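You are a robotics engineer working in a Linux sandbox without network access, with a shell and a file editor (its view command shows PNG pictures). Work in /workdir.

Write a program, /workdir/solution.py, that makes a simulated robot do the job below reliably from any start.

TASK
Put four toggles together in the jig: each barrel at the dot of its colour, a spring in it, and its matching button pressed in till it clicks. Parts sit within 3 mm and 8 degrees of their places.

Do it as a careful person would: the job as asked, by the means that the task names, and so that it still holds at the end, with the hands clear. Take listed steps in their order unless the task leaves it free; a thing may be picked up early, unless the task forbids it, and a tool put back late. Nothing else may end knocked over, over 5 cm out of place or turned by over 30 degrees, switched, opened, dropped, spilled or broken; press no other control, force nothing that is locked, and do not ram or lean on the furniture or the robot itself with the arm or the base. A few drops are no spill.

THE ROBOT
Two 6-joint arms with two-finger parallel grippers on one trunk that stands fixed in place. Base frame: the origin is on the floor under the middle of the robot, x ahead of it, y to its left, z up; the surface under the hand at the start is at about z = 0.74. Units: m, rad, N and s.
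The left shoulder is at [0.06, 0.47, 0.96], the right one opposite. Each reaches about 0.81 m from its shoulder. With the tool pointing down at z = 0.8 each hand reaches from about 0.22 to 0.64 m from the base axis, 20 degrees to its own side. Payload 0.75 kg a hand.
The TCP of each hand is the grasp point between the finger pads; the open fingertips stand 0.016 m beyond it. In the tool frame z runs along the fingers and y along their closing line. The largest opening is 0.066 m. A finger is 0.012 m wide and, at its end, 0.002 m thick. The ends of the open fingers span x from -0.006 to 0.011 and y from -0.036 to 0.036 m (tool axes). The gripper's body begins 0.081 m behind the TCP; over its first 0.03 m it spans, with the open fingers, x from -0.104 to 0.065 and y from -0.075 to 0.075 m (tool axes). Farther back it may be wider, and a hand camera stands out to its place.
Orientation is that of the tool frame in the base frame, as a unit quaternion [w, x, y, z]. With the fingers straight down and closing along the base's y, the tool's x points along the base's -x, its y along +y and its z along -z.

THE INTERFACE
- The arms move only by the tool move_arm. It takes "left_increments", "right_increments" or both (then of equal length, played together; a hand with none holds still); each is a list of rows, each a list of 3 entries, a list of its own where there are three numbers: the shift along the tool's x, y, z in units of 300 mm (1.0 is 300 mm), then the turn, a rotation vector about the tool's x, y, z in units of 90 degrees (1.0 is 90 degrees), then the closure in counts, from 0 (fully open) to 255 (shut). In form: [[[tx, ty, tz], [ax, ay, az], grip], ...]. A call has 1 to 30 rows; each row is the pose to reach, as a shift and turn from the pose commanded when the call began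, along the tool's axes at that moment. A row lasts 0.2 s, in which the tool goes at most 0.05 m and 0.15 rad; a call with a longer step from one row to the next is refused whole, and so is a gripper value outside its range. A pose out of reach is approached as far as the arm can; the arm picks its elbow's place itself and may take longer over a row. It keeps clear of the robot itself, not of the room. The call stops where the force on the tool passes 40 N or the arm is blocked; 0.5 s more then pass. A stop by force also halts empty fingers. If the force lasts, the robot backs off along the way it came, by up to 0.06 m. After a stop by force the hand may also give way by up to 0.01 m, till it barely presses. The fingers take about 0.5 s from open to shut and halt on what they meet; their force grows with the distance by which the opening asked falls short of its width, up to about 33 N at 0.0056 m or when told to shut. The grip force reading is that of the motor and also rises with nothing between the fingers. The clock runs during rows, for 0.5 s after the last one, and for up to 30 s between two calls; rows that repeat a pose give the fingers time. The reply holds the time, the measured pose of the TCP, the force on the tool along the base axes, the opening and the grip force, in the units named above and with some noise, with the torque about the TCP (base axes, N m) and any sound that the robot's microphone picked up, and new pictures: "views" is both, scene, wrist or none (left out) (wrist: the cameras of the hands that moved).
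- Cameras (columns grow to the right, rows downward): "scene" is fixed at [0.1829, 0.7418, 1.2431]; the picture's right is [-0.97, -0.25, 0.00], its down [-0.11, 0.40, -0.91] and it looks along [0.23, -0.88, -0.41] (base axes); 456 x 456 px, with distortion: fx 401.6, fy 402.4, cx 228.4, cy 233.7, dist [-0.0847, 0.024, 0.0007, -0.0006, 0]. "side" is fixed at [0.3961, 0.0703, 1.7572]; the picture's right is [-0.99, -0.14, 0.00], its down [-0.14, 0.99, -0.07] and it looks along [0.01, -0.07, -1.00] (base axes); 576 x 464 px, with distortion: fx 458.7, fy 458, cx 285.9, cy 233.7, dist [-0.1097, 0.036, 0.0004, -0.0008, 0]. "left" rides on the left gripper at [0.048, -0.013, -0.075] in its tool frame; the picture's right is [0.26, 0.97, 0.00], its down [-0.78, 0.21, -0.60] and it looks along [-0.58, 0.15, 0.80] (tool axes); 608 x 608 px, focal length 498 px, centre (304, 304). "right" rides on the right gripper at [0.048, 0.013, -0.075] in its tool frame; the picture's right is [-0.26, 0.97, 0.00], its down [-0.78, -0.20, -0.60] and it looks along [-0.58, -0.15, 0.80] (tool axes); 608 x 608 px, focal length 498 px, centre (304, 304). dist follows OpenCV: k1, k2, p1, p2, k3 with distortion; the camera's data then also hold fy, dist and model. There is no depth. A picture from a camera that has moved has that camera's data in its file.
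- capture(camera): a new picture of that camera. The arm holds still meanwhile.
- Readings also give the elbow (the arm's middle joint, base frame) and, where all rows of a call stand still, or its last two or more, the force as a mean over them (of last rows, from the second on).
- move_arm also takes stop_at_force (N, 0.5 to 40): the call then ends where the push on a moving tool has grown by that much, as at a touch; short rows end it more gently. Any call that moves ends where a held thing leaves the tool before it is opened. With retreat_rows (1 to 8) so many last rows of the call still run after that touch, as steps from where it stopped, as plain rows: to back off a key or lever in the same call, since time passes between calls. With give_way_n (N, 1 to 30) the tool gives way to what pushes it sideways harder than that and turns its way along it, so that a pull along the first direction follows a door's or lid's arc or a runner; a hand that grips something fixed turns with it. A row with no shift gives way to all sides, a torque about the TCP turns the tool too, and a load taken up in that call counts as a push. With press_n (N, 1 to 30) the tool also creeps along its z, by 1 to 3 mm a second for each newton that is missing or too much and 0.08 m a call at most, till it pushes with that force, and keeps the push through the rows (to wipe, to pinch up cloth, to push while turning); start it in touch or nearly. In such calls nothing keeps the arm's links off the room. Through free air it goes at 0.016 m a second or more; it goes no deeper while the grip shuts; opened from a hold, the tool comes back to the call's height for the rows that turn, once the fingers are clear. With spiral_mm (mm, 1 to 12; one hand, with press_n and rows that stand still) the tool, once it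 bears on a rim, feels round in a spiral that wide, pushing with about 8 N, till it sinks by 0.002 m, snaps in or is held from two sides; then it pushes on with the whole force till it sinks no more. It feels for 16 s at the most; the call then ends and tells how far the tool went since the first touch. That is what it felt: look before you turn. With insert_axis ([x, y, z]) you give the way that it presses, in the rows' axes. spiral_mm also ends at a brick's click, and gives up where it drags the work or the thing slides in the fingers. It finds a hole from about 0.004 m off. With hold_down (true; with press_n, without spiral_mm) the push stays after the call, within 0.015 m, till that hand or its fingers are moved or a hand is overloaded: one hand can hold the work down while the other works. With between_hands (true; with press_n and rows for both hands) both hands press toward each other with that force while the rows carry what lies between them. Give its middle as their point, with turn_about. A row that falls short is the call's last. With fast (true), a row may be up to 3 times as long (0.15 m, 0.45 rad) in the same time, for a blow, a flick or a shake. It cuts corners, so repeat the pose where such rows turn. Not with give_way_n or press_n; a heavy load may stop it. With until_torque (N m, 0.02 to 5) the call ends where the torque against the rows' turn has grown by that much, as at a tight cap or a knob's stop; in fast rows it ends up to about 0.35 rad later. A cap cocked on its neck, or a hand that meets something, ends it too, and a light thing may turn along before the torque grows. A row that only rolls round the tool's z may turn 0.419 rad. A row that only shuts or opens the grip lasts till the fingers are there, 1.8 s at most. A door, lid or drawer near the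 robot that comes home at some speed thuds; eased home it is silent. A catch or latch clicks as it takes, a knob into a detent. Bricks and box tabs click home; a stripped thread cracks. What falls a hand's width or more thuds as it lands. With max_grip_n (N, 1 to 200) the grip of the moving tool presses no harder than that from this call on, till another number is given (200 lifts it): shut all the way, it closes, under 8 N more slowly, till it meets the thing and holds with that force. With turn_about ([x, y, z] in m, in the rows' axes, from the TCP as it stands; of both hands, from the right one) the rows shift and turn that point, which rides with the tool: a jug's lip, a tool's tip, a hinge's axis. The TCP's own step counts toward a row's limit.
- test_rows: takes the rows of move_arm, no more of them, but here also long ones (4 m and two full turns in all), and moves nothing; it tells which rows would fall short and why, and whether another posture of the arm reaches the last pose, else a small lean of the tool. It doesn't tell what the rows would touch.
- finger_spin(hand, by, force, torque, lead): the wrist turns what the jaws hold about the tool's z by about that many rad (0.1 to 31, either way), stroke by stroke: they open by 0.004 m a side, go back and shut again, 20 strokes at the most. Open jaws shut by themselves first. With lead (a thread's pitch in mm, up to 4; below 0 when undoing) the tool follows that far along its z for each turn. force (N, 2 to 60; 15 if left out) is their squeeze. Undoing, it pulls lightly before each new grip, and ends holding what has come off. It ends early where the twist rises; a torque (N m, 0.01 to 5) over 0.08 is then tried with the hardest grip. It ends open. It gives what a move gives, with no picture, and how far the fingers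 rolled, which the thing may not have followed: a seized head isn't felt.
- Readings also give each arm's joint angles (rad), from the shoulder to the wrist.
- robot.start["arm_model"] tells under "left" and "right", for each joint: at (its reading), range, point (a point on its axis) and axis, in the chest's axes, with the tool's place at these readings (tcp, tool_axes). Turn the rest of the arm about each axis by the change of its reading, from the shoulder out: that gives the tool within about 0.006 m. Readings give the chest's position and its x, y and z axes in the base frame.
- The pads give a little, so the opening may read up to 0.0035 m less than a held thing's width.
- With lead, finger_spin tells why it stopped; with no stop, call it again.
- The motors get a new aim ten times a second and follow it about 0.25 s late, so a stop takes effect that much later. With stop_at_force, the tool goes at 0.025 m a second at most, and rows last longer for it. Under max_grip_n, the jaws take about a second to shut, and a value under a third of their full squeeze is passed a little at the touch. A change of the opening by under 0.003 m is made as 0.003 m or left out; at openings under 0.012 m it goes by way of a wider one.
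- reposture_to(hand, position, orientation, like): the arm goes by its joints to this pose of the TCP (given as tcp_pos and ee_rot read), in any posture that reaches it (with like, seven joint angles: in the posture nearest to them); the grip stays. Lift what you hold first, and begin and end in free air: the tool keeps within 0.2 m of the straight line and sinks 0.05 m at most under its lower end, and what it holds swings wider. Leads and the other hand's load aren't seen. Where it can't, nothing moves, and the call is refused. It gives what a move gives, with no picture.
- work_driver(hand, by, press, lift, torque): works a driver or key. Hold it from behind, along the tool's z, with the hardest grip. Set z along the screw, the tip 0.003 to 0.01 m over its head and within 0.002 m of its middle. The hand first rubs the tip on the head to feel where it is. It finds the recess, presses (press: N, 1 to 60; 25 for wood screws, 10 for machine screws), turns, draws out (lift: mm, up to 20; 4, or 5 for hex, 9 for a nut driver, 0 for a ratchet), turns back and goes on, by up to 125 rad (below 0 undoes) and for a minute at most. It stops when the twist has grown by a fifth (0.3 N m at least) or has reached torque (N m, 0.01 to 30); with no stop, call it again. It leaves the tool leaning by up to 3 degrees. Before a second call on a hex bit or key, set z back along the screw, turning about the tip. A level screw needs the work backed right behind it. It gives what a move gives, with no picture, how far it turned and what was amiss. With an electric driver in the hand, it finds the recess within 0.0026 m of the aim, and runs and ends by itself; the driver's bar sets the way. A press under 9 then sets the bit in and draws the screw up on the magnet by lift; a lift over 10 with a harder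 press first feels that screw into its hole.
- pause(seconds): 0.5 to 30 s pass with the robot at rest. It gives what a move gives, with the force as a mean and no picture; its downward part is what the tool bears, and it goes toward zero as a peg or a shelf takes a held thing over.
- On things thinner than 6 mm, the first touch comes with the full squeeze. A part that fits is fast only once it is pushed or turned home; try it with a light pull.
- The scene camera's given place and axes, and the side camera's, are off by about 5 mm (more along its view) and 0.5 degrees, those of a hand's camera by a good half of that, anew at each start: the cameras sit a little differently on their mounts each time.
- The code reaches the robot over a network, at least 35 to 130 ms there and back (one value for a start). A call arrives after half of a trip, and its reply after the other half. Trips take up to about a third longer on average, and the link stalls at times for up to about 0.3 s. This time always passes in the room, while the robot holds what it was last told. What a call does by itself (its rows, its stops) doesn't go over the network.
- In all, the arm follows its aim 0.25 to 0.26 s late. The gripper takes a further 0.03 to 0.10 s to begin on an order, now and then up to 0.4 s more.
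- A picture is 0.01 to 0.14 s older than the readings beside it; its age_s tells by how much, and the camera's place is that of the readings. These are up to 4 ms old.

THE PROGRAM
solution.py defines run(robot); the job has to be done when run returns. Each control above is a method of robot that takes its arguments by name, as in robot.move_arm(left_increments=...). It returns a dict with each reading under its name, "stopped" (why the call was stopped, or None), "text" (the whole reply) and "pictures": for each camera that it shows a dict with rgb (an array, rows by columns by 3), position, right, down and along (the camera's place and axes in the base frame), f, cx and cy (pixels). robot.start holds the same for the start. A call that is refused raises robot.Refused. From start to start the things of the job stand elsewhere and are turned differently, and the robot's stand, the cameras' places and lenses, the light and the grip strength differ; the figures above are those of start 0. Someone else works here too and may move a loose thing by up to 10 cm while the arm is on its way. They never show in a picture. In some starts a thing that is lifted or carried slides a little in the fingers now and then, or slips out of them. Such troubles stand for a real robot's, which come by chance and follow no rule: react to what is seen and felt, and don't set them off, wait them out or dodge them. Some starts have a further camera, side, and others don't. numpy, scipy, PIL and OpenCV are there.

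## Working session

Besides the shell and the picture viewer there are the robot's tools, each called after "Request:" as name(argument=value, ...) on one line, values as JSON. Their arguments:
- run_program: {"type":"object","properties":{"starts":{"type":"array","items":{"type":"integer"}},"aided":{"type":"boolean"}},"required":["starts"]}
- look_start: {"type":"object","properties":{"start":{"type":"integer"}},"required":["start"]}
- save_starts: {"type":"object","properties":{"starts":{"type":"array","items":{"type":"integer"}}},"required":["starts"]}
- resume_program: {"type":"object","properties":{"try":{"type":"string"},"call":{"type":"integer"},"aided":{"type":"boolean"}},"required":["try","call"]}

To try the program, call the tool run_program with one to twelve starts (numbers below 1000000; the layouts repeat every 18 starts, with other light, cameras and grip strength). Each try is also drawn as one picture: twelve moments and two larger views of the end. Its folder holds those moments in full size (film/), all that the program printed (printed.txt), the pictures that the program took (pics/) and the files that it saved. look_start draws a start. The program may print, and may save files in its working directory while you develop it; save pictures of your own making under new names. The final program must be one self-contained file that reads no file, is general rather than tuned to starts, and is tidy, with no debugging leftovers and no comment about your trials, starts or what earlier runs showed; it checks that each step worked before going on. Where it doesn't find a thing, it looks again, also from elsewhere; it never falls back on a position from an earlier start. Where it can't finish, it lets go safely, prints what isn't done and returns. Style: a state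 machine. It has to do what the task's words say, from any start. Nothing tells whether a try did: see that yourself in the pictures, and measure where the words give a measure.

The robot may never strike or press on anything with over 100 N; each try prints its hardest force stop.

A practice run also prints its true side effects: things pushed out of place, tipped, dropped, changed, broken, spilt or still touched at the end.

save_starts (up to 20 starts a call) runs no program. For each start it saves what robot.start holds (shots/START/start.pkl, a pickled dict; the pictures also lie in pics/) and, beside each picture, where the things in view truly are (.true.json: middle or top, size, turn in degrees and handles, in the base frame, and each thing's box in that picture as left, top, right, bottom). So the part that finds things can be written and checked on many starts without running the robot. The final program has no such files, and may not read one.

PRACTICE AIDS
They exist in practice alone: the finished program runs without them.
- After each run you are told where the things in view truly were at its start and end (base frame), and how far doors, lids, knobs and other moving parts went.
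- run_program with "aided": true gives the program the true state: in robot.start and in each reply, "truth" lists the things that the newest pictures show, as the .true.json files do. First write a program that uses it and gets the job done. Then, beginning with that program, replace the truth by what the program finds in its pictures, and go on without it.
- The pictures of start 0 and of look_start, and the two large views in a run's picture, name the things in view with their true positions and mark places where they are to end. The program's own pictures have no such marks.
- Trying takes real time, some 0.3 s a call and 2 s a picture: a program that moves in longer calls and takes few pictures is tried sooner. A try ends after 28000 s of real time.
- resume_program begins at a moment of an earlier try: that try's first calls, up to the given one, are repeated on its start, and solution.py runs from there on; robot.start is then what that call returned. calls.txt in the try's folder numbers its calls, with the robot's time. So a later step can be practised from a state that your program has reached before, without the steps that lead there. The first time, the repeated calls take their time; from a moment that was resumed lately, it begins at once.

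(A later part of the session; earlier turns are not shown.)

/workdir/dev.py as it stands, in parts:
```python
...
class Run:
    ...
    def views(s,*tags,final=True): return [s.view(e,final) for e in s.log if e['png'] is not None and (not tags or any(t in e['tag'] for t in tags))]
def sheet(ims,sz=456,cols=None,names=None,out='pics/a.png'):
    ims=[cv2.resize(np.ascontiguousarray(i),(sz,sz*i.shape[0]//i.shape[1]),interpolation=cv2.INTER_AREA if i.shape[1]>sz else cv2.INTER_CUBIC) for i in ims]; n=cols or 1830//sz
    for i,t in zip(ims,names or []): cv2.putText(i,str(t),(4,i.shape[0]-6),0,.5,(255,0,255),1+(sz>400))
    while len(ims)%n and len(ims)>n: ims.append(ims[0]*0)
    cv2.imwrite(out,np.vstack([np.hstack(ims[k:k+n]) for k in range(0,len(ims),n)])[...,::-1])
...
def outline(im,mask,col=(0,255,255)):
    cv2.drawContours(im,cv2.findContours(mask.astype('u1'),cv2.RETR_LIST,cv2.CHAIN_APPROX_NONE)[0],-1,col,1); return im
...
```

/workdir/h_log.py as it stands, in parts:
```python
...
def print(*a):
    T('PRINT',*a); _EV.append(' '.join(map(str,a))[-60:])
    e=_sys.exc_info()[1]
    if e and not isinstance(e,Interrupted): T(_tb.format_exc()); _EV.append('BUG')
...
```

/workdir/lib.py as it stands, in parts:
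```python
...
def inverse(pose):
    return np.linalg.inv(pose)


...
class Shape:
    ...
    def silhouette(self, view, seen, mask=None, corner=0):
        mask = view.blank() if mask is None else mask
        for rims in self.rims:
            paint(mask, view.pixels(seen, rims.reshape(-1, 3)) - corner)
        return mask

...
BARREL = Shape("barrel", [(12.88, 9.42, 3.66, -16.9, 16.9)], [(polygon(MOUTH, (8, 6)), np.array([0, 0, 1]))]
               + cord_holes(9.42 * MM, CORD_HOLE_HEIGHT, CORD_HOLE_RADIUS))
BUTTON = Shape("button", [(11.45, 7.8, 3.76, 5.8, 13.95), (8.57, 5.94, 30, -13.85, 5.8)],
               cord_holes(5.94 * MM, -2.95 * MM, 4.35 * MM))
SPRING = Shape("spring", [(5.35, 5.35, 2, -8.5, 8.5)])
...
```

Request:
run_program(starts=[1,3,6,9,10,15], aided=true)

```text
start 1: the program ran to its end; ended at 991 s after 506 calls; force stops 0; side effects: none; picture: runs/015_start1/film.png
truly, at the start (base frame, m): red toggle barrel middle [0.594, 0.228, 0.757], turned 60.0 degrees; toggle spring middle [0.405, 0.106, 0.753], turned -89.0 degrees; yellow toggle barrel middle [0.413, 0.233, 0.757], turned 178.0 degrees; toggle spring middle [0.406, 0.07, 0.753], turned -89.0 degrees; green toggle barrel middle [0.315, 0.09, 0.757], turned -86.0 degrees; toggle spring middle [0.407, 0.034, 0.753], turned -89.0 degrees; blue toggle barrel middle [0.333, 0.034, 0.757], turned 96.0 degrees; toggle spring middle [0.408, -0.002, 0.753], turned -89.0 degrees; red toggle button middle [0.337, -0.129, 0.759], turned -122.0 degrees; yellow toggle button middle [0.403, -0.114, 0.759], turned -122.0 degrees; green toggle button middle [0.362, -0.088, 0.759], turned -122.0 degrees; blue toggle button middle [0.377, -0.154, 0.759], turned -122.0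 degrees; button holder middle [0.37, -0.121, 0.745], turned -122.0 degrees; spring holder middle [0.406, 0.052, 0.744], turned -89.0 degrees; strap buckle middle [0.36, -0.232, 0.746], turned -82.0 degrees; oval cord lock middle [0.5, -0.232, 0.746], turned -160.0 degrees
truly, at the end (base frame, m): red toggle barrel middle [0.538, 0.118, 0.765], turned 90.0 degrees; yellow toggle barrel middle [0.538, 0.066, 0.765], turned -90.0 degrees; green toggle barrel middle [0.538, 0.014, 0.765], turned -90.0 degrees; blue toggle barrel middle [0.538, -0.038, 0.765], turned 90.0 degrees; red toggle button middle [0.538, 0.118, 0.782], turned -91.0 degrees; yellow toggle button middle [0.538, 0.066, 0.782], turned -91.0 degrees; green toggle button middle [0.538, 0.014, 0.782], turned -91.0 degrees; blue toggle button middle [0.538, -0.038, 0.782], turned -89.0 degrees; sample case middle [0.43, -0.46, 0.75], turned -90.0 degrees; white cord reel middle [0.468, 0.42, 0.761], turned -90.0 degrees; orange cord reel middle [0.529, 0.42, 0.761], turned -90.0 degrees; half-round ring middle [0.43, -0.288, 0.745], turned -105.0 degrees; reel holder middle [0.56, 0.5, 0.762], turned 0.0 degrees; folded green shorts middle [0.546, 0.663, 0.763], turned -89.0 degrees; strap buckle middle [0.36, -0.232, 0.746], turned -82.0 degrees; sample case lid middle [0.602, -0.46, 0.764], turned -90.0 degrees
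real 548 cpu 63 MB 339 ba1:survey | ba2:set_down | bu3:examine | bu3:survey | bu3:examine | All four toggles are put together.

start 3: the program ran to its end; ended at 977 s after 474 calls; force stops 0; side effects: none; picture: runs/015_start3/film.png
truly, at the start (base frame, m): red toggle barrel middle [0.515, 0.113, 0.757], turned 89.0 degrees; toggle spring middle [0.244, 0.091, 0.753], turned -87.0 degrees; yellow toggle barrel middle [0.319, 0.242, 0.757], turned 79.0 degrees; toggle spring middle [0.246, 0.055, 0.753], turned -87.0 degrees; green toggle barrel middle [0.376, 0.217, 0.757], turned -100.0 degrees; toggle spring middle [0.247, 0.019, 0.753], turned -87.0 degrees; blue toggle barrel middle [0.254, 0.183, 0.757], turned -179.0 degrees; toggle spring middle [0.249, -0.017, 0.753], turned -87.0 degrees; red toggle button middle [0.302, -0.141, 0.759], turned -82.0 degrees; yellow toggle button middle [0.343, -0.087, 0.759], turned -82.0 degrees; green toggle button middle [0.295, -0.093, 0.759], turned -82.0 degrees; blue toggle button middle [0.349, -0.134, 0.759], turned -82.0 degrees; button holder middle [0.322, -0.114, 0.745], turned -82.0 degrees; oval cord lock middle [0.4, -0.232, 0.746], turned -160.0 degrees; orange cord reel middle [0.429, 0.42, 0.761], turned -90.0 degrees; half-round ring middle [0.33, -0.288, 0.745], turned -105.0 degrees
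truly, at the end (base frame, m): red toggle barrel middle [0.438, 0.118, 0.765], turned 90.0 degrees; yellow toggle barrel middle [0.438, 0.066, 0.765], turned 90.0 degrees; toggle spring middle [0.439, -0.038, 0.759], turned -134.0 degrees; green toggle barrel middle [0.438, 0.014, 0.765], turned -92.0 degrees; blue toggle barrel middle [0.439, -0.038, 0.765], turned 91.0 degrees; red toggle button middle [0.438, 0.118, 0.782], turned -91.0 degrees; yellow toggle button middle [0.438, 0.066, 0.782], turned -89.0 degrees; green toggle button middle [0.438, 0.014, 0.782], turned -91.0 degrees; blue toggle button middle [0.439, -0.038, 0.782], turned -89.0 degrees; sample case middle [0.33, -0.46, 0.75], turned -90.0 degrees; white cord reel middle [0.368, 0.42, 0.761], turned -90.0 degrees; orange cord reel middle [0.429, 0.42, 0.761], turned -90.0 degrees; reel holder middle [0.46, 0.5, 0.762], turned 0.0 degrees; sample case lid middle [0.502, -0.46, 0.764], turned -90.0 degrees; red cord reel middle [0.491, 0.42, 0.761], turned -90.0 degrees; folded green shorts middle [0.447, 0.663, 0.763], turned -89.0 degrees
real 544 cpu 75 MB 350 ba1:survey | sp3:examine | sp3:survey | sp3:examine | sp3:survey | All four toggles are put together.

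start 6: the program ran to its end; ended at 902 s after 471 calls; force stops 0; side effects: none; picture: runs/015_start6/film.png
truly, at the start (base frame, m): red toggle barrel middle [0.452, 0.139, 0.757], turned 115.0 degrees; toggle spring middle [0.325, -0.007, 0.753], turned -91.0 degrees; yellow toggle barrel middle [0.288, 0.114, 0.757], turned 8.0 degrees; toggle spring middle [0.324, -0.043, 0.753], turned -91.0 degrees; green toggle barrel middle [0.451, 0.082, 0.757], turned -89.0 degrees; toggle spring middle [0.323, -0.079, 0.753], turned -91.0 degrees; blue toggle barrel middle [0.381, 0.048, 0.757], turned -44.0 degrees; toggle spring middle [0.323, -0.115, 0.753], turned -91.0 degrees; red toggle button middle [0.392, -0.241, 0.759], turned -114.0 degrees; yellow toggle button middle [0.456, -0.218, 0.759], turned -114.0 degrees; green toggle button middle [0.412, -0.198, 0.759], turned -114.0 degrees; blue toggle button middle [0.436, -0.261, 0.759], turned -114.0 degrees; spring holder middle [0.324, -0.061, 0.744], turned -91.0 degrees; button holder middle [0.424, -0.23, 0.745], turned -114.0 degrees; strap buckle middle [0.31, -0.332, 0.746], turned -82.0 degrees; oval cord lock middle [0.45, -0.332, 0.746], turned -160.0 degrees
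truly, at the end (base frame, m): red toggle barrel middle [0.487, 0.017, 0.765], turned 90.0 degrees; toggle spring middle [0.488, -0.086, 0.759], turned -84.0 degrees; yellow toggle barrel middle [0.488, -0.035, 0.765], turned -90.0 degrees; toggle spring middle [0.488, -0.137, 0.759], turned -92.0 degrees; green toggle barrel middle [0.487, -0.085, 0.765], turned 90.0 degrees; toggle spring middle [0.487, -0.035, 0.759], turned -104.0 degrees; blue toggle barrel middle [0.488, -0.137, 0.765], turned -90.0 degrees; toggle spring middle [0.487, 0.017, 0.759], turned -135.0 degrees; red toggle button middle [0.487, 0.017, 0.782], turned -90.0 degrees; yellow toggle button middle [0.488, -0.035, 0.782], turned -90.0 degrees; green toggle button middle [0.487, -0.085, 0.782], turned -89.0 degrees; blue toggle button middle [0.488, -0.137, 0.782], turned -90.0 degrees; sample case middle [0.38, -0.56, 0.75], turned -90.0 degrees; half-round ring middle [0.38, -0.388, 0.745], turned -105.0 degrees; folded green shorts middle [0.496, 0.563, 0.763], turned -89.0 degrees; strap buckle middle [0.31, -0.332, 0.746], turned -82.0 degrees
real 506 cpu 49 MB 342 ba0:survey | ba2:set_down | All four toggles are put together.

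start 9: the program ran to its end; ended at 668 s after 367 calls; force stops 0; side effects: none; picture: runs/015_start9/film.png
truly, at the start (base frame, m): red toggle barrel middle [0.472, 0.015, 0.757], turned -126.0 degrees; toggle spring middle [0.376, -0.109, 0.753], turned -96.0 degrees; yellow toggle barrel middle [0.358, 0.049, 0.757], turned 44.0 degrees; toggle spring middle [0.373, -0.145, 0.753], turned -96.0 degrees; green toggle barrel middle [0.467, -0.082, 0.757], turned -80.0 degrees; toggle spring middle [0.369, -0.181, 0.753], turned -96.0 degrees; blue toggle barrel middle [0.401, -0.014, 0.757], turned 139.0 degrees; toggle spring middle [0.365, -0.217, 0.753], turned -96.0 degrees; red toggle button middle [0.369, -0.342, 0.759], turned -108.0 degrees; yellow toggle button middle [0.43, -0.312, 0.759], turned -108.0 degrees; green toggle button middle [0.384, -0.297, 0.759], turned -108.0 degrees; blue toggle button middle [0.415, -0.357, 0.759], turned -108.0 degrees; button holder middle [0.399, -0.327, 0.745], turned -108.0 degrees; strap buckle middle [0.36, -0.432, 0.746], turned -82.0 degrees; oval cord lock middle [0.5, -0.432, 0.746], turned -160.0 degrees; half-round ring middle [0.43, -0.488, 0.745], turned -105.0 degrees
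truly, at the end (base frame, m): red toggle barrel middle [0.537, -0.083, 0.765], turned -90.0 degrees; yellow toggle barrel middle [0.538, -0.134, 0.765], turned 90.0 degrees; toggle spring middle [0.539, -0.238, 0.759], turned -75.0 degrees; green toggle barrel middle [0.538, -0.187, 0.765], turned -90.0 degrees; blue toggle barrel middle [0.539, -0.238, 0.765], turned 90.0 degrees; red toggle button middle [0.537, -0.083, 0.782], turned 89.0 degrees; yellow toggle button middle [0.538, -0.134, 0.782], turned -91.0 degrees; green toggle button middle [0.538, -0.187, 0.782], turned -90.0 degrees; blue toggle button middle [0.539, -0.238, 0.782], turned -91.0 degrees; strap buckle middle [0.36, -0.432, 0.746], turned -82.0 degrees; half-round ring middle [0.43, -0.488, 0.745], turned -105.0 degrees; oval cord lock middle [0.5, -0.432, 0.746], turned -160.0 degrees; sample case middle [0.43, -0.66, 0.75], turned -90.0 degrees; button holder middle [0.399, -0.327, 0.745], turned -108.0 degrees; folded green shorts middle [0.547, 0.463, 0.763], turned -89.0 degrees; folded green shorts middle [0.533, 0.453, 0.747], turned -91.0 degrees
real 358 cpu 23 MB 331 All four toggles are put together.

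start 10: the program ran to its end; ended at 821 s after 461 calls; force stops 0; side effects: barrel green is still touched; button green is still touched; picture: runs/015_start10/film.png
truly, at the start (base frame, m): red toggle barrel middle [0.528, 0.116, 0.757], turned -17.0 degrees; toggle spring middle [0.421, 0.014, 0.753], turned -80.0 degrees; yellow toggle barrel middle [0.436, 0.124, 0.757], turned 132.0 degrees; toggle spring middle [0.427, -0.022, 0.753], turned -80.0 degrees; green toggle barrel middle [0.363, 0.046, 0.757], turned -112.0 degrees; toggle spring middle [0.433, -0.057, 0.753], turned -80.0 degrees; blue toggle barrel middle [0.351, 0.113, 0.757], turned -131.0 degrees; toggle spring middle [0.439, -0.093, 0.753], turned -80.0 degrees; red toggle button middle [0.377, -0.244, 0.759], turned -80.0 degrees; yellow toggle button middle [0.416, -0.188, 0.759], turned -80.0 degrees; green toggle button middle [0.369, -0.196, 0.759], turned -80.0 degrees; blue toggle button middle [0.424, -0.236, 0.759], turned -80.0 degrees; button holder middle [0.396, -0.216, 0.745], turned -80.0 degrees; strap buckle middle [0.36, -0.332, 0.746], turned -82.0 degrees; spring holder middle [0.43, -0.039, 0.744], turned -80.0 degrees; oval cord lock middle [0.5, -0.332, 0.746], turned -160.0 degrees
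truly, at the end (base frame, m): red toggle barrel middle [0.538, 0.018, 0.765], turned 90.0 degrees; toggle spring middle [0.538, -0.035, 0.759], turned -44.0 degrees; yellow toggle barrel middle [0.538, -0.035, 0.765], turned 91.0 degrees; green toggle barrel middle [0.535, -0.087, 0.768], turned -90.0 degrees; blue toggle barrel middle [0.537, -0.138, 0.765], turned -90.0 degrees; toggle spring middle [0.499, -0.087, 0.764], turned -87.0 degrees; red toggle button middle [0.538, 0.018, 0.782], turned 90.0 degrees; yellow toggle button middle [0.538, -0.035, 0.782], turned -89.0 degrees; green toggle button middle [0.522, -0.087, 0.784], turned -90.0 degrees; blue toggle button middle [0.424, -0.236, 0.759], turned -80.0 degrees; spring holder middle [0.429, -0.039, 0.744], turned -81.0 degrees; button holder middle [0.396, -0.216, 0.745], turned -80.0 degrees; oval cord lock middle [0.5, -0.332, 0.746], turned -160.0 degrees; bell cord end middle [0.635, -0.332, 0.747], turned 10.0 degrees; toggle leaflet middle [0.821, -0.099, 0.873], turned -78.0 degrees; strap buckle middle [0.36, -0.332, 0.746], turned -82.0 degrees
real 451 cpu 27 MB 334 d | BUG | bu2:recover | ded early: row 1 steps farther than a row can; nothing moved | BUG | bu2:recover | ded early: row 1 steps farther than a row can; nothing moved | BUG | bu2:recover | ded early: row 1 steps farther than a row can; nothing moved | BUG | bu2:recover | ded early: row 1 steps farther than a row can; nothing moved | BUG | bu2:recover | ded early: row 1 steps farther than a row can; nothing moved | BUG | bu2:set_down | e button of the green toggle, the button of the blue toggle.

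start 15: the program ran to its end; ended at 873 s after 444 calls; force stops 0; side effects: none; picture: runs/015_start15/film.png
truly, at the start (base frame, m): red toggle barrel middle [0.496, 0.19, 0.757], turned 166.0 degrees; toggle spring middle [0.33, 0.052, 0.753], turned -95.0 degrees; yellow toggle barrel middle [0.256, 0.161, 0.757], turned -28.0 degrees; toggle spring middle [0.326, 0.016, 0.753], turned -95.0 degrees; green toggle barrel middle [0.263, 0.103, 0.757], turned -70.0 degrees; toggle spring middle [0.323, -0.02, 0.753], turned -95.0 degrees; blue toggle barrel middle [0.343, 0.169, 0.757], turned -152.0 degrees; toggle spring middle [0.32, -0.056, 0.753], turned -95.0 degrees; red toggle button middle [0.368, -0.198, 0.759], turned -101.0 degrees; yellow toggle button middle [0.424, -0.16, 0.759], turned -101.0 degrees; green toggle button middle [0.377, -0.151, 0.759], turned -101.0 degrees; blue toggle button middle [0.415, -0.207, 0.759], turned -101.0 degrees; red cord reel middle [0.491, 0.37, 0.761], turned -90.0 degrees; orange cord reel middle [0.429, 0.37, 0.761], turned -90.0 degrees; black cord reel middle [0.552, 0.37, 0.761], turned -90.0 degrees; reel holder middle [0.46, 0.45, 0.762], turned 0.0 degrees
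truly, at the end (base frame, m): red toggle barrel middle [0.438, 0.068, 0.765], turned -90.0 degrees; toggle spring middle [0.438, -0.036, 0.759], turned -75.0 degrees; yellow toggle barrel middle [0.438, 0.016, 0.765], turned 90.0 degrees; toggle spring middle [0.439, 0.068, 0.759], turned -134.0 degrees; green toggle barrel middle [0.438, -0.037, 0.765], turned -90.0 degrees; toggle spring middle [0.438, 0.016, 0.759], turned -136.0 degrees; blue toggle barrel middle [0.438, -0.088, 0.765], turned 90.0 degrees; toggle spring middle [0.438, -0.088, 0.759], turned -79.0 degrees; red toggle button middle [0.438, 0.068, 0.782], turned 90.0 degrees; yellow toggle button middle [0.438, 0.016, 0.782], turned -90.0 degrees; green toggle button middle [0.438, -0.037, 0.782], turned -90.0 degrees; blue toggle button middle [0.438, -0.088, 0.782], turned -89.0 degrees; sample case middle [0.33, -0.51, 0.75], turned -90.0 degrees; sample case lid middle [0.502, -0.51, 0.764], turned -90.0 degrees; half-round ring middle [0.33, -0.338, 0.745], turned -105.0 degrees; strap slider middle [0.47, -0.338, 0.745], turned -10.0 degrees
real 456 cpu 26 MB 332 bu0:set_down | All four toggles are put together.
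```

```bash
cd /workdir && awk '/== spring slot 2/{f=1} /== spring slot 3/{f=0} /== green button/{f=1} f' runs/015_start10/trace.txt | cut -c1-200 | grep -v -E '^\s+File|^\s+\^|^Traceback|^    (return|r=|try|self|def|state)|~~' | head -100
```

```text
== spring slot 2 right cost 0.3 yaw 15>90 tilt 20>20 w11 
sp2:reach call 206 real 198
    locate spring [438.  -89.7 753.5] y15 t0 k2 s0.90 | err[0.7 0.2 0.5] dy0 tt0
sp2:grasp call 207 real 199
    settle [-0.3  0.6 -0.3]
    locate spring [438.2 -89.7 753.6] y15 t0 k2 s0.86 | err[0.9 0.3 0.6] dy0 tt0
sp2:carry call 214 real 204
    in_fingers d [ 0.6 -0.3  1.4  0.1  4.3 -0. ] s0.35 w9.9 | err[ 0.   4.5 -1.2] dy0 tt5
    locate green barrel [536.1 -84.6 764.9] y91 t0 k10 s0.93 | err[-0.1 -0.3 -0.1] dy1 tt0
sp2:insert call 215 real 208
    settle [-0.2  0.2  0.8]
    in_fingers d [ 1.  -0.   2.2  0.2 -4.  -0.1] s0.52 w9.9 | err[-0.4  4.2 -3.2] dy0 tt5
    settle [1.4 0.9 1.4]
    in_fingers d [ 0.   0.1 -0.1  0.2 -0.1 -0.1] s0.44 w9.9 | err[-0.9  4.4 -3.5] dy0 tt4
    lower F0 miss [1.4 1.8 0.4] force [-6.  -3.2  0.1]
    lower F0 miss [1.7 2.1 1.5] force [-4.3 -1.6  2.6]
    lower F0 miss [3.  2.3 4. ] force [1.4 0.8 7.4]
sp2:verify call 232 real 224
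    locate green barrel [536.4 -83.9 764.8] y90 t0 k10 s0.64 | err[-0.8  0.4 -0.2] dy0 tt0
    steel_share 0.660 n37
== green button slot 2 right cost 0.4 yaw 10>1 tilt 15>15 w23 
bu2:reach call 390 real 395
    locate green button [ 369.  -194.4  758.8] y-79 t0 k5 s0.88 | err[ 0.1 -0.  -0.2] dy0 tt0
bu2:grasp call 391 real 397
    settle [0.1 0.7 0.3]
    locate green button [ 368.8 -194.2  758.9] y-80 t0 k5 s0.84 | err[-0.1  0.1 -0.1] dy-0 tt0
bu2:carry call 397 real 403
    in_fingers d [-0.1 -0.   0.5  0.4 -1.1  0.5] s0.83 w21.8 | err[ 1.2  0.6 -1.8] dy-0 tt1
    locate green barrel [536.1 -83.7 764.9] y89 t0 k10 s0.72 | err[-1.1  0.6 -0.1] dy0 tt0
bu2:insert call 398 real 406
    settle [4.  1.1 3.1]
    in_fingers d [-0.1 -0.2 -0.4 -0.3 13.8 -0.3] s0.79 w21.8 | err[ 1.6 -0.4 -1.6] dy-0 tt14
    settle [ 0.3 -0.5  1.2]
    in_fingers d [ 0.1  0.1 -1.5 -0.4 14.9 -0.7] s0.72 w21.8 | err[ 1.5  0.2 -1.7] dy0 tt18
    settle [-3.6 -0.4 -5.1]
    in_fingers d [-0.6  0.  -4.6 -0.2 10.6 -0.1] s0.53 w21.8 | err[ 3.1  0.3 -0.1] dy-0 tt32
    lower F0 miss [-3.5  0.8 -4.9] force [-1.1  0.8 10.2]
    lower F0 miss [ -7.4   0.4 -13.3] force [-1.6  1.1  5.6]
    lower F0 miss [ -6.4   0.8 -10.3] force [-3.2 -1.6  7.2]
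bu2:press call 423 real 439
    lower F4 miss [-5.1  1.  -7.4] force [-0.5  3.3 12.2]
    lower F10 miss [-5.3  0.9 -7.8] force [-0.4  1.7 18.8]
    lower F16 miss [-5.4  0.8 -7.9] force [ 2.   3.5 22.6]
    lower F22 miss [-5.3  0.8 -8.2] force [-0.1  0.9 28.8]
    lower F28 miss [-5.5  0.7 -8.4] force [ 2.3  2.3 32.9]
PRINT The step 'press' ended early: row 1 steps farther than a row can; nothing moved
    arm.follow([arm.joints], rest=0)
                                 ~^^^^^
Refused: row 1 steps farther than a row can; nothing moved

bu2:recover call 429 real 445
PRINT The step 'recover' ended early: row 1 steps farther than a row can; nothing moved
    arm.stay(2)
                                 ~^^^^^
Refused: row 1 steps farther than a row can; nothing moved

bu2:recover call 430 real 446
PRINT The step 'recover' ended early: row 1 steps farther than a row can; nothing moved
    arm.stay(2)
                                 ~^^^^^
Refused: row 1 steps farther than a row can; nothing moved

bu2:recover call 431 real 446
PRINT The step 'recover' ended early: row 1 steps farther than a row can; nothing moved
    arm.stay(2)
                                 ~^^^^^
Refused: row 1 steps farther than a row can; nothing moved

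bu2:recover call 432 real 446
PRINT The step 'recover' ended early: row 1 steps farther than a row can; nothing moved
    arm.stay(2)
                                 ~^^^^^
Refused: row 1 steps farther than a row can; nothing moved

bu2:recover call 433 real 446
PRINT The step 'recover' ended early: row 1 steps farther than a row can; nothing moved
    arm.stay(2)
                                 ~^^^^^
Refused: row 1 steps farther than a row can; nothing moved

bu2:recover call 434 real 446
PRINT The step 'recover' ended early: row 1 steps farther than a row can; nothing moved
    arm.stay(2)
                                 ~^^^^^
Refused: row 1 steps farther than a row can; nothing moved

bu2:recover call 435 real 446
PRINT The step 'recover' ended early: row 1 steps farther than a row can; nothing moved
    arm.stay(2)
                                 ~^^^^^
Refused: row 1 steps farther than a row can; nothing moved
```

```bash
cd /workdir && cat > t43.py <<'E'
from dev import *
r=Run(sys.argv[1]); V=r.views(*sys.argv[2:]); ims=[]
for v in V:
    im=v.rgb.copy(); e=v.e
    if e['held'] is not None:
        sh={'barrel':BARREL,'button':BUTTON,'spring':SPRING}[e['part'][0]]; outline(im,sh.silhouette(v,inverse(v.arm.mount)@e['held']))
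    ims.append(im[130:500,120:490])
sheet(ims,360,5,[v.tag for v in V])
E
python3 t43.py 015_start10 sp2: bu2:carry bu2:insert
```

```text
(no output)
```

View /workdir/pics/a.png

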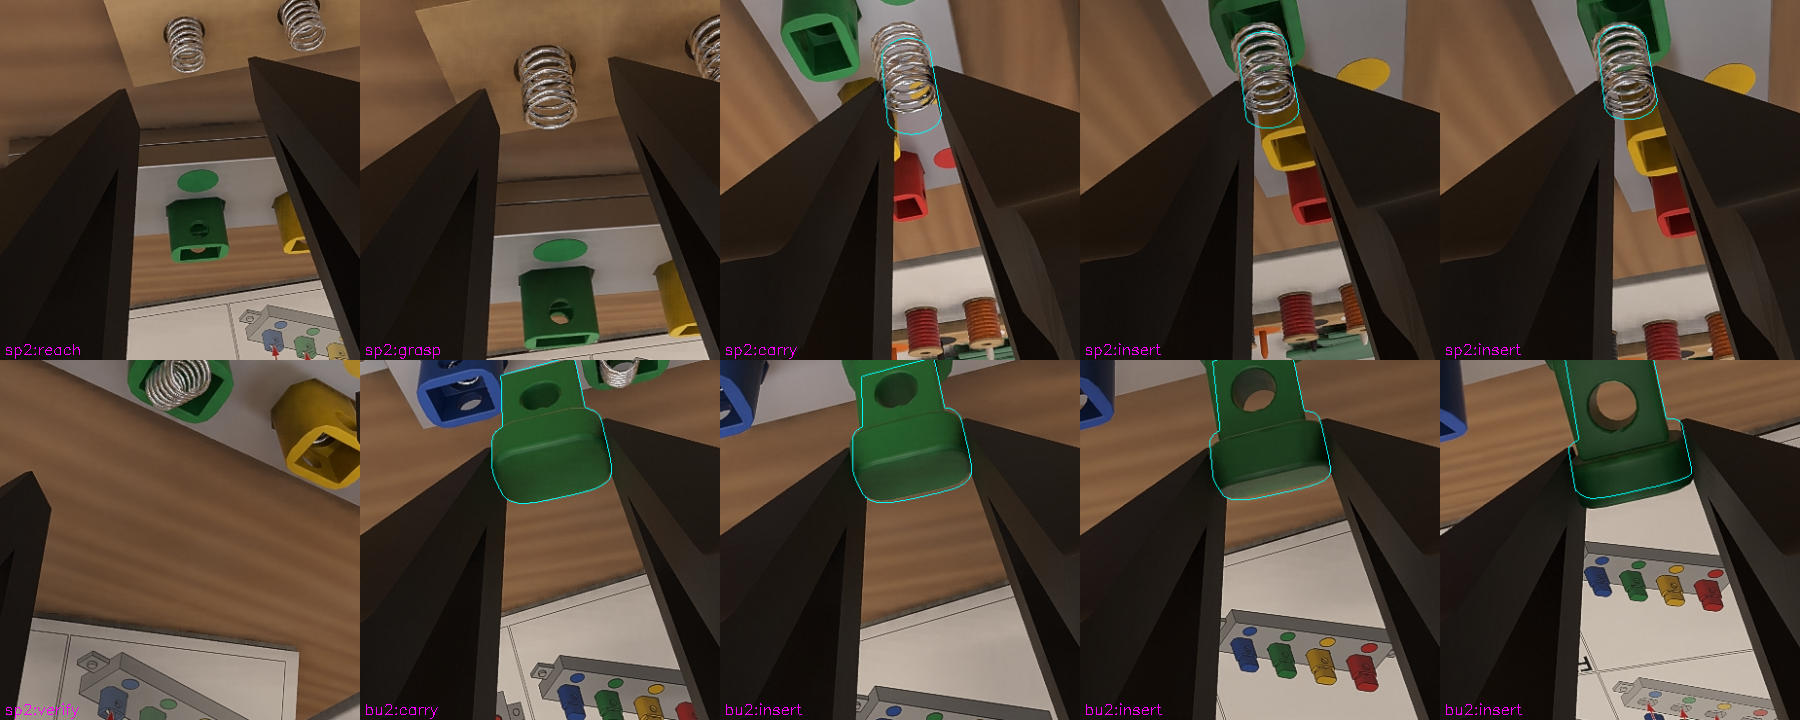

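```bash
cd /workdir && cat > t44.py <<'E'
import glob,re,sys,numpy as np,collections
S=collections.defaultdict(list)
for f in sorted(sum((glob.glob(f'runs/{p}*/trace.txt') for p in sys.argv[1:]),[])):
    tag=''
    for l in open(f):
        if re.match(r'\w+\d:',l): tag=l.split()[0]
        m=re.match(r'\s+in_fingers d \[(.*?)\] s(\S+) w(\S+) \| err\[(.*?)\] dy(\S+) tt(\d+)',l)
        if m:
            d=np.array(m[1].split(),float); e=np.array(m[4].split(),float); S[tag[:2]].append(float(m[2]))
            if np.abs(d[:3]).max()>1.6 or np.abs(d[3:]).max()>4 or int(m[6])>4 or float(m[2])<.5: print(f[5:-10],tag,l.strip()[11:])
        if 'INTERR' in l: print(f[5:-10],l[:150].strip())
for k,v in S.items(): print(k,len(v),np.percentile(v,[0,2,5,10,25,50]).round(2))
E
python3 t44.py 011 012 015; for s in 1 3; do echo; echo START $s; grep -v -E "settle|lower|in_fingers|heard" runs/015_start$s/trace.txt | grep -A3 -E "survey|examine|take_stock" | cut -c1-330; done
```

```text
011_start0 sp0:carry d [-1.1  0.2 -2.7  0.  -0.3 -0. ] s0.30 w9.5 | err[-0.4  1.1  2.4] dy0 tt0
011_start0 sp0:insert d [-1.1 -0.2 -2.8  0.1 -0.1 -0.1] s0.50 w9.5 | err[-0.5  1.2  2.1] dy0 tt0
011_start0 sp0:insert d [ 0.6  0.1  1.3 -0.2 -9.7  0.1] s0.60 w9.5 | err[-0.2  1.   0.4] dy0 tt1
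011_start0 sp0:set_down d [-0.1  0.2  0.  -0.3 -0.4  0.1] s0.54 w9.7 | err[0.7 0.9 0.3] dy0 tt9
011_start0 sp0:carry d [ 0.   0.6  0.3 -0.5 -0.3  0.2] s0.44 w9.7 | err[ 1.3 -0.5 -0.7] dy0 tt1
011_start0 sp0:insert d [-0.  -0.2  0.  -0.1 -0.1  0. ] s0.40 w9.7 | err[ 0.5 -1.1 -0.7] dy0 tt1
011_start0 sp1:carry d [-1.1  0.3 -1.7 -0.4 -0.   0.2] s0.67 w9.7 | err[-0.3  2.   2.5] dy0 tt2
011_start0 sp2:carry d [  0.1   0.2   0.4   0.2 -10.5  -0.1] s0.49 w9.7 | err[-0.   0.5  0.2] dy0 tt1
011_start0 sp2:set_down d [-0.2 -0.  -0.9  0.3 -0.  -0.1] s0.39 w9.7 | err[-0.  -0.6  0.3] dy0 tt10
011_start0 sp2:carry d [ -0.3   0.1  -0.4   0.2 -10.5  -0.1] s0.44 w9.6 | err[ 0.5  0.3 -0.4] dy0 tt0
011_start0 sp2:set_down d [-0.2 -0.3 -0.4  0.5 -0.5 -0.1] s0.47 w9.6 | err[ 0.1 -0.1  0.4] dy0 tt10
011_start0 sp2:carry d [  0.1   0.1   0.3   0.3 -10.2  -0.2] s0.52 w9.7 | err[-0.   0.2  0.3] dy0 tt0
011_start0 sp2:set_down d [-0.3 -0.2 -0.5  0.3 -0.6 -0.1] s0.35 w9.7 | err[ 0.2 -0.   0.8] dy0 tt10
011_start0 sp2:carry d [-0.  -0.6  0.2  0.5 -0.3 -0.2] s0.26 w9.7 | err[0.5 0.3 0. ] dy0 tt2
011_start0 sp2:insert d [-0.  -0.5  0.1  0.4 -0.2 -0.2] s0.31 w9.7 | err[ 1.   0.5 -0.2] dy0 tt2
011_start8 sp0:carry d [-0.2 -0.  -0.2  0.4 -0.1 -0.2] s0.36 w9.7 | err[-1.3 -2.   0.3] dy0 tt4
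011_start8 sp0:insert d [ -0.2  -0.3  -0.3   0.3 -10.4  -0.2] s0.38 w9.7 | err[-0.3 -0.6  0.1] dy0 tt3
011_start8 sp1:carry d [-1.4  0.3 -3.5  0.1 -0.1 -0. ] s0.41 w9.7 | err[-0.5 -0.6  2.6] dy0 tt1
011_start8 sp2:carry d [ -0.1   0.    0.2   0.6 -10.7  -0.2] s0.73 w9.6 | err[0.2 0.9 0.2] dy0 tt1
011_start8 sp2:insert d [ 0.3 -0.  -0.6  0.3  1.3 -0. ] s0.62 w9.6 | err[-0.2 -0.4  1.3] dy0 tt11
011_start8 sp2:insert d [ 0.5  0.2  2.4 -0.   0.7  0. ] s0.48 w9.7 | err[ 0.2 -0.2  0.8] dy0 tt8
011_start8 sp2:insert d [ 0.   0.2 -0.2 -0.2  0.1  0. ] s0.60 w9.7 | err[-0.3 -0.1  1. ] dy0 tt7
011_start8 sp3:carry d [ -0.1   0.1   0.    0.  -10.7  -0. ] s0.51 w9.6 | err[0.2 0.1 0.3] dy0 tt2
011_start8 sp3:insert d [ 0.1  0.2 -0.3  0.   0.6 -0. ] s0.58 w9.6 | err[-0.3  0.6  0.7] dy0 tt8
012_start0 ba0:carry d [ 0.6  0.1  1.8  0.1  0.1 -0. ] s0.84 w24.8 | err[-0.1  0.1  0.4] dy-0 tt1
012_start0 ba3:carry d [ 0.3 -0.1  2.8 -0.6 -0.2  0.4] s0.87 w24.8 | err[1.2 0.1 0.4] dy-0 tt1
012_start0 sp0:carry d [-0.4  0.1 -0.7 -0.1  0.1  0. ] s0.49 w9.7 | err[-0.3 -0.3  1. ] dy0 tt4
012_start0 sp0:insert d [ 0.1  0.2 -0.  -0.1  0.   0. ] s0.49 w9.7 | err[0.2 0.  0.6] dy0 tt3
012_start0 sp1:carry d [-0.3 -0.  -0.4 -0.   0.3  0. ] s0.34 w9.6 | err[ 0.9 -0.1 -0.7] dy0 tt0
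012_start0 sp1:insert d [ 0.   0.  -0.2 -0.1  0.4  0. ] s0.45 w9.6 | err[ 0.5 -0.3 -0.4] dy0 tt0
012_start0 sp2:carry d [-0.2  0.  -0.3 -0.1 -0.1  0.1] s0.43 w9.6 | err[-0.5 -0.3  1.4] dy0 tt1
012_start0 sp3:carry d [ 0.8 -0.1  1.9  0.1 -0.1 -0. ] s0.49 w9.6 | err[0.  0.3 0.4] dy0 tt1
012_start0 bu0:set_down d [-0.2 -0.3  2.9 -0.  -0.7  0.3] s0.78 w21.8 | err[ 0.2  1.4 -1.8] dy-0 tt1
012_start0 bu0:carry d [-1.   0.3  2.   2.4 -0.1  2.1] s0.77 w21.8 | err[ 2.3  1.  -1.2] dy1 tt1
012_start0 bu1:carry d [ 1.5  0.1 -0.4 -1.1 -6.  -0.4] s0.70 w21.8 | err[ 0.6  0.7 -0.8] dy3 tt1
012_start0 bu1:insert d [-1.4  0.2  1.6  2.6  5.9  1.1] s0.77 w21.8 | err[ 2.5  0.4 -1.4] dy1 tt6
012_start1 sp0:carry d [-0.4 -0.  -1.3 -0.  -0.2  0. ] s0.38 w9.6 | err[0.4 0.  0.6] dy0 tt1
012_start1 sp1:carry d [-0.4  0.  -0.7 -0.1  0.1  0.1] s0.48 w9.6 | err[ 0.4 -0.2  0.7] dy0 tt2
012_start1 sp2:carry d [-0.3 -0.1 -0.5  0.1  0.3 -0.1] s0.48 w9.6 | err[0.2 0.2 0.2] dy0 tt1
012_start1 sp2:insert d [ 0.1  0.   0.  -0.   0.3  0. ] s0.43 w9.6 | err[ 0.5  0.1 -0.7] dy0 tt1
012_start1 sp3:carry d [-0.3 -0.  -0.4 -0.1  0.2  0. ] s0.46 w9.6 | err[0.7 1.5 0.3] dy0 tt2
012_start1 sp3:insert d [ 0.1  0.  -0.  -0.1  0.1  0. ] s0.38 w9.6 | err[ 0.6  0.8 -0.4] dy0 tt2
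012_start1 sp3:insert d [ 0.1 -0.3  0.1 -0.2  0.2  0.1] s0.47 w9.6 | err[ 0.4  0.8 -0.1] dy0 tt2
012_start1 sp3:insert d [ 0.1  0.1 -0.  -0.2  0.2  0.1] s0.45 w9.6 | err[0.8 1.3 0.1] dy0 tt1
012_start2 sp0:insert d [ 0.1  0.  -0.1 -0.2  0.2  0.1] s0.37 w9.9 | err[ 0.7 -1.2 -0.4] dy0 tt0
012_start2 sp1:insert d [ 0.  -0.1 -0.1 -0.   0.2  0. ] s0.38 w9.6 | err[ 0.4 -1.4 -0.6] dy0 tt0
012_start2 sp2:carry d [ 0.  -0.2 -0.1  0.3 15.9 -0.1] s0.42 w9.9 | err[ 0.1 -0.1  0.8] dy0 tt14
012_start2 sp2:insert d [-0.3 -0.1 -0.3  0.2 -0.2 -0.2] s0.40 w9.9 | err[ 0.1 -0.2  0. ] dy0 tt5
012_start2 sp3:carry d [-0.2  0.  -0.5 -0.2 -0.1  0.1] s0.40 w9.9 | err[ 1.1  1.6 -0.4] dy0 tt1
012_start2 bu2:carry d [-1.2 -0.1  1.8 -0.8  0.2  1.2] s0.77 w14.9 | err[ 1.3  3.8 -1.9] dy0 tt2
012_start2 bu3:insert d [ 0.   0.  -0.9 -0.6  4.6  0.5] s0.69 w22.1 | err[ 0.8  1.2 -1.6] dy-1 tt1
012_start3 sp0:carry d [-0.7 -0.1 -1.9  0.  -0.1 -0. ] s0.44 w9.9 | err[-0.4 -0.2  2.1] dy0 tt0
012_start3 sp1:carry d [-0.2 -0.  -0.4 -0.  -0.1  0. ] s0.39 w9.9 | err[-0.4 -0.3  1.5] dy0 tt0
012_start4 INTERRUPTED ba1:insert stopped in row 7 (left hand): the held thing left the tool; the commanded pose is now the measured one [541.4  18.6 789.2] y-17
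012_start4 sp1:insert d [ 0.  -0.1 -0.   0.   0.2 -0. ] s0.45 w9.6 | err[1.6 1.8 0.2] dy0 tt0
012_start4 sp3:carry d [-0.2  0.1 -0.4 -0.2  0.   0.1] s0.35 w9.6 | err[2.  2.7 1. ] dy0 tt2
012_start4 bu3:carry d [ 1.6 -0.4  6.4 -0.4 -0.7  0.1] s0.80 w21.8 | err[ 3.5  2.3 -0.7] dy1 tt1
012_start5 ba1:insert d [2.7 0.2 1.7 0.1 1.5 0.1] s0.77 w17.9 | err[-0.3 -0.7 -0.1] dy1 tt1
012_start5 ba1:insert d [3.  0.2 1.7 0.2 1.2 0.2] s0.78 w17.9 | err[-0.1 -0.9  0. ] dy1 tt1
012_start5 ba2:insert d [ 0.7 -0.1  3.1  0.  -0.2  0. ] s0.73 w24.8 | err[ 0.7  0.3 -0.9] dy1 tt1
012_start5 sp0:carry d [-0.2  0.4 -0.5  0.1  0.1 -0. ] s0.43 w9.7 | err[ 1.3 -1.1 -0.9] dy0 tt0
012_start5 sp0:insert d [-0.3 -0.1 -0.4 -0.1  8.   0. ] s0.46 w9.7 | err[ 1.1 -1.  -0.1] dy0 tt0
012_start5 sp0:insert d [-0.  -0.1 -0.1 -0.1 -8.   0.1] s0.49 w9.7 | err[ 0.8 -1.9 -0.5] dy0 tt8
012_start5 sp0:insert d [ 0.   0.   0.  -0.   7.9  0. ] s0.34 w9.7 | err[ 0.5 -0.6 -0.4] dy0 tt0
012_start5 sp1:carry d [-0.2 -0.4 -0.5  0.   0.4 -0. ] s0.47 w9.7 | err[ 1.2  1.6 -0.6] dy0 tt1
012_start5 sp1:insert d [ 0.1  0.1 -0.  -0.1  0.1  0. ] s0.46 w9.7 | err[ 1.   1.7 -0.7] dy0 tt0
012_start5 sp2:carry d [-0.2 -0.  -0.4 -0.3  0.   0.1] s0.32 w9.7 | err[ 0.3  1.8 -0.9] dy0 tt1
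012_start5 sp3:carry d [-0.2  0.3 -0.4 -0.1 -0.   0. ] s0.42 w9.5 | err[0.1 0.4 1.4] dy0 tt1
012_start5 bu3:carry d [-0.5 -0.2  2.2  0.2 -0.4  0.3] s0.79 w21.8 | err[ 2.1  0.1 -0.9] dy-0 tt0
015_start1 sp0:carry d [-0.5 -0.  -1.4  0.  -0.  -0. ] s0.41 w9.6 | err[ 0.2 -0.3  0.8] dy0 tt1
015_start1 sp1:carry d [-0.4 -0.1 -0.9  0.1  4.  -0. ] s0.39 w9.6 | err[0.1 0.4 0.2] dy0 tt2
015_start1 sp1:insert d [ 0.  -0.3 -0.   0.2 -0.2 -0.1] s0.45 w9.6 | err[-0.3  0.5  0.2] dy0 tt5
015_start1 sp3:insert d [ 0.3 -0.   0.4 -0.  -0.   0. ] s0.40 w9.6 | err[ 1.4  1.3 -1.2] dy0 tt0
015_start1 bu0:carry d [-1.5  0.4  2.7  0.2 -0.7  0.5] s0.73 w21.8 | err[ 3.2 -0.1 -1.9] dy1 tt0
015_start1 bu1:carry d [-0.8  0.3  1.8 -1.  -1.5 -0.6] s0.78 w21.8 | err[ 1.9 -0.1 -0.8] dy0 tt0
015_start1 bu2:carry d [-1.2  0.3  2.2 -0.5 -0.7  0.2] s0.70 w21.8 | err[ 2.5  0.8 -1.6] dy1 tt0
015_start10 ba0:carry d [1.4 0.1 2.2 0.3 0.4 0.7] s0.91 w24.8 | err[ 0.6  0.9 -0.9] dy-1 tt1
015_start10 sp0:carry d [ 0.1  0.3  0.1 -0.   0.1  0. ] s0.45 w9.5 | err[ 0.8 -0.9  0.1] dy0 tt1
015_start10 sp0:insert d [ 0.3 -0.1  0.4  0.1  0.3 -0.1] s0.48 w9.5 | err[ 0.  -0.8 -0.7] dy0 tt0
015_start10 sp1:carry d [-0.4 -0.  -0.9 -0.  -0.   0. ] s0.39 w9.7 | err[ 0.9  0.7 -0.6] dy0 tt1
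015_start10 sp1:insert d [ 0.1 -0.3 -0.1  0.1  0.  -0. ] s0.48 w9.7 | err[ 1.   0.6 -0.6] dy0 tt0
015_start10 sp2:carry d [ 0.6 -0.3  1.4  0.1  4.3 -0. ] s0.35 w9.9 | err[ 0.   4.5 -1.2] dy0 tt5
015_start10 sp2:insert d [ 1.  -0.   2.2  0.2 -4.  -0.1] s0.52 w9.9 | err[-0.4  4.2 -3.2] dy0 tt5
015_start10 sp2:insert d [ 0.   0.1 -0.1  0.2 -0.1 -0.1] s0.44 w9.9 | err[-0.9  4.4 -3.5] dy0 tt4
015_start10 bu1:carry d [-1.2  0.   2.2 -1.5 -0.3  1.5] s0.80 w14.9 | err[-0.4  2.5 -2.1] dy-0 tt3
015_start10 bu2:insert d [-0.1 -0.2 -0.4 -0.3 13.8 -0.3] s0.79 w21.8 | err[ 1.6 -0.4 -1.6] dy-0 tt14
015_start10 bu2:insert d [ 0.1  0.1 -1.5 -0.4 14.9 -0.7] s0.72 w21.8 | err[ 1.5  0.2 -1.7] dy0 tt18
015_start10 bu2:insert d [-0.6  0.  -4.6 -0.2 10.6 -0.1] s0.53 w21.8 | err[ 3.1  0.3 -0.1] dy-0 tt32
015_start15 sp0:carry d [-0.4  0.  -1.3 -0.2  0.1  0.1] s0.43 w9.6 | err[ 0.3 -2.3  0.1] dy0 tt0
015_start15 sp1:carry d [-0.2  0.  -0.6 -0.2  0.2  0.1] s0.43 w9.3 | err[-0.2 -1.9 -0.7] dy0 tt1
015_start15 sp2:carry d [-0.4 -0.  -1.3 -0.1 -0.1  0. ] s0.36 w9.6 | err[ 1.4 -1.1  1.3] dy0 tt2
015_start15 sp2:insert d [ 0.1  0.   0.4 -0.1  0.1  0. ] s0.49 w9.6 | err[ 1.4 -0.8  0.6] dy0 tt2
015_start15 sp3:carry d [-0.2 -0.1 -1.3 -0.1 -0.1  0. ] s0.48 w9.6 | err[ 0.7 -1.1  0.1] dy0 tt0
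015_start15 bu0:insert d [ 1.6 -0.1  0.8 -0.2 -7.7 -0.7] s0.65 w14.7 | err[ 1.1 -0.9 -1.6] dy-1 tt2
015_start15 bu0:set_down d [-2.5 -0.4  2.  -0.8  8.7 -0.2] s0.76 w14.7 | err[ 2.8 -0.3 -1.8] dy-0 tt9
015_start3 sp3:carry d [-0.3  0.1 -0.4  0.1  0.2 -0. ] s0.43 w9.6 | err[ 0.3 -0.1  1.3] dy0 tt0
015_start3 bu0:carry d [-1.2  0.1  2.5  0.5  0.3 -1.1] s0.75 w15.0 | err[ 0.6 -2.5 -0.3] dy1 tt1
015_start3 bu2:carry d [-3.6  0.4  0.4 -0.9  0.5 -0.2] s0.68 w15.0 | err[ 0.2 -2.  -1.1] dy-1 tt1
015_start3 bu2:insert d [ 1.8 -0.2 -1.3 -1.3 -6.7  0.3] s0.64 w15.0 | err[-0.   0.6  0.9] dy1 tt2
015_start3 bu2:insert d [ 0.1 -0.   0.  -0.1 -0.4 -0.2] s0.66 w15.0 | err[0.1 0.  1.2] dy0 tt5
015_start6 sp0:carry d [-0.5  0.  -0.8 -0.4  0.3  0.2] s0.43 w9.8 | err[-0.1  0.5  1.3] dy0 tt3
015_start6 sp2:carry d [-0.1  0.  -0.4 -0.1 -0.   0. ] s0.41 w9.8 | err[ 1.   0.3 -0.2] dy0 tt1
015_start6 sp3:carry d [-0.5  0.  -1.5 -0.  -0.   0. ] s0.41 w9.8 | err[ 1.1 -0.1  0.9] dy0 tt1
015_start6 bu1:insert d [ 0.5 -0.1  2.8 -1.1  6.   1.2] s0.59 w22.0 | err[ 0.2  0.3 -1.4] dy-0 tt2
015_start6 bu1:insert d [ 0.2 -0.   0.4 -0.1 -4.9 -0.6] s0.82 w22.0 | err[ 2.2  0.3 -2.2] dy0 tt5
015_start9 sp1:carry d [-0.3 -0.1 -1.1  0.3 -0.4 -0.1] s0.48 w9.8 | err[ 0.2  0.8 -0.7] dy0 tt3
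015_start9 sp2:carry d [-0.  -0.3 -0.1 -0.1 -3.8  0. ] s0.34 w9.7 | err[ 0.8  2.4 -2.2] dy0 tt1
015_start9 sp2:insert d [-0.   0.  -0.6 -0.   0.1  0. ] s0.30 w9.7 | err[ 1.   2.4 -2.2] dy0 tt4
015_start9 sp3:carry d [ 0.  -0.1 -0.5 -0.1 -0.1  0. ] s0.37 w9.7 | err[ 0.6  1.3 -2.2] dy0 tt0
015_start9 sp3:insert d [ 0.2 -0.1 -0.3  0.2 -0.  -0. ] s0.40 w9.7 | err[ 0.6  1.7 -1.5] dy0 tt0
015_start9 sp3:insert d [ 0.1  0.  -0.2  0.1 -0.1 -0. ] s0.42 w9.7 | err[ 0.3  1.  -2. ] dy0 tt0
015_start9 sp3:insert d [ 0.1  0.  -0.2  0.1 -0.1 -0. ] s0.43 w9.7 | err[ 0.2  1.5 -1.3] dy0 tt0
015_start9 bu0:carry d [-0.6 -0.3  2.8  0.9 -2.9  0.5] s0.77 w21.8 | err[ 2.7 -0.3 -2.9] dy-0 tt2
ba 163 [0.6  0.69 0.73 0.74 0.79 0.83]
sp 131 [0.26 0.31 0.34 0.37 0.42 0.49]
bu 138 [0.53 0.6  0.65 0.68 0.71 0.76]

START 1
    take_stock ssp [409  70] 1.05; ybu [ 407 -112] 1.03; ssp [410  34] 1.01; gba [318  90] 1.00; ssp [411  -1] 1.00; ssp [408 105] 1.00; rba [597 229] 0.99; bba [336  33] 0.98; rbu [ 339 -129] 0.97; yba [416 233] 0.96; gbu [366 -86] 0.93; bbu [ 381 -152] 0.77
    find_card 0.180 jig [541.1  40.1 758. ] y-0 t0
== red barrel slot 0 left cost 0.1 yaw -31>-0 tilt 15>15 w26 
ba0:reach call 62 real 60
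--
ba1:survey call 101 real 96
    take_stock yba [474 186] 1.19; gba [318  89] 1.04; ybu [ 406 -112] 1.01; ssp [408 105] 1.01; bba [336  33] 1.01; rbu [ 340 -128] 0.99; ssp [409  69] 0.97; ssp [410  -1] 0.95; gbu [366 -86] 0.94; ssp [410  33] 0.94; bbu [ 380 -152] 0.74?
== yellow barrel slot 1 left cost 0.3 yaw -96>-0 tilt 25>25 w26 
ba1:reach call 121 real 135
    locate yellow barrel [474.5 186.7 756.8] y175 t0 k0 s0.97 | err[ 0.4 -0.4 -0.2] dy-0 tt0
--
bu3:examine call 427 real 449
    identify n3 blue button [ 380.5 -154.2  759.1] y58 t0 k5 s0.72 | err[ 0.4 -0.3  0.1] dy-0 tt0
bu3:survey call 435 real 466
    take_stock bbu [ 380 -154] 0.74?
bu3:examine call 452 real 488
    identify n3 blue button [ 380.5 -154.2  759.2] y58 t0 k5 s0.73 | err[ 0.4 -0.4  0.2] dy-0 tt0
== blue button slot 3 right cost 0.7 yaw -32>0 tilt 30>30 w23 
bu3:reach call 461 real 504

START 3
    take_stock rba [512 111] 1.10; ybu [337 -86] 1.07; yba [317 241] 0.95; ssp [244 -16] 0.95; rbu [ 296 -140] 0.94; gba [374 215] 0.93; ssp [241  55] 0.91; gbu [290 -92] 0.90; bbu [ 343 -134] 0.90; bba [251 182] 0.90; ssp [243  18] 0.83; ssp [239  92] 0.82
    find_card 0.155 jig [435.   38.4 758. ] y-0 t0
== red barrel slot 0 left cost 0.1 yaw -1>-0 tilt 15>15 w26 
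ba0:reach call 62 real 63
--
ba1:survey call 90 real 88
    take_stock ybu [338 -86] 1.11; gba [375 215] 1.08; yba [230 230] 1.00; bba [250 182] 0.95; rbu [ 295 -140] 0.92; ssp [243 -16] 0.91; bbu [ 344 -134] 0.86; ssp [240  91] 0.84; gbu [290 -92] 0.84; ssp [241  19] 0.82; ssp [426 159] 0.77 L?
    can_reach NO
    can_reach NO
    can_reach NO
--
sp3:examine call 275 real 290
    identify n3 spring [429.9 153.9 749.6] y-111 t30 k0 s0.20 | err[-4.7 36.5 -9.4] dy0 tt0
sp3:survey call 282 real 300
    take_stock ybu [337 -87] 1.07; rbu [ 296 -140] 0.95; bbu [ 344 -134] 0.88; gbu [290 -92] 0.82; ssp [426 -81] 0.78 L?
sp3:examine call 299 real 333
    identify n3 spring [437.7 -62.4 751.2] y-73 t57 k0 s0.11 | err[  2.9 -74.8  -7.8] dy0 tt0
sp3:survey call 305 real 349
    take_stock ybu [337 -86] 0.99; bbu [ 343 -134] 0.95; ssp [241  55] 0.94; rbu [ 296 -140] 0.85; gbu [290 -93] 0.82
    can_reach NO
    can_reach NO
    can_reach NO
```

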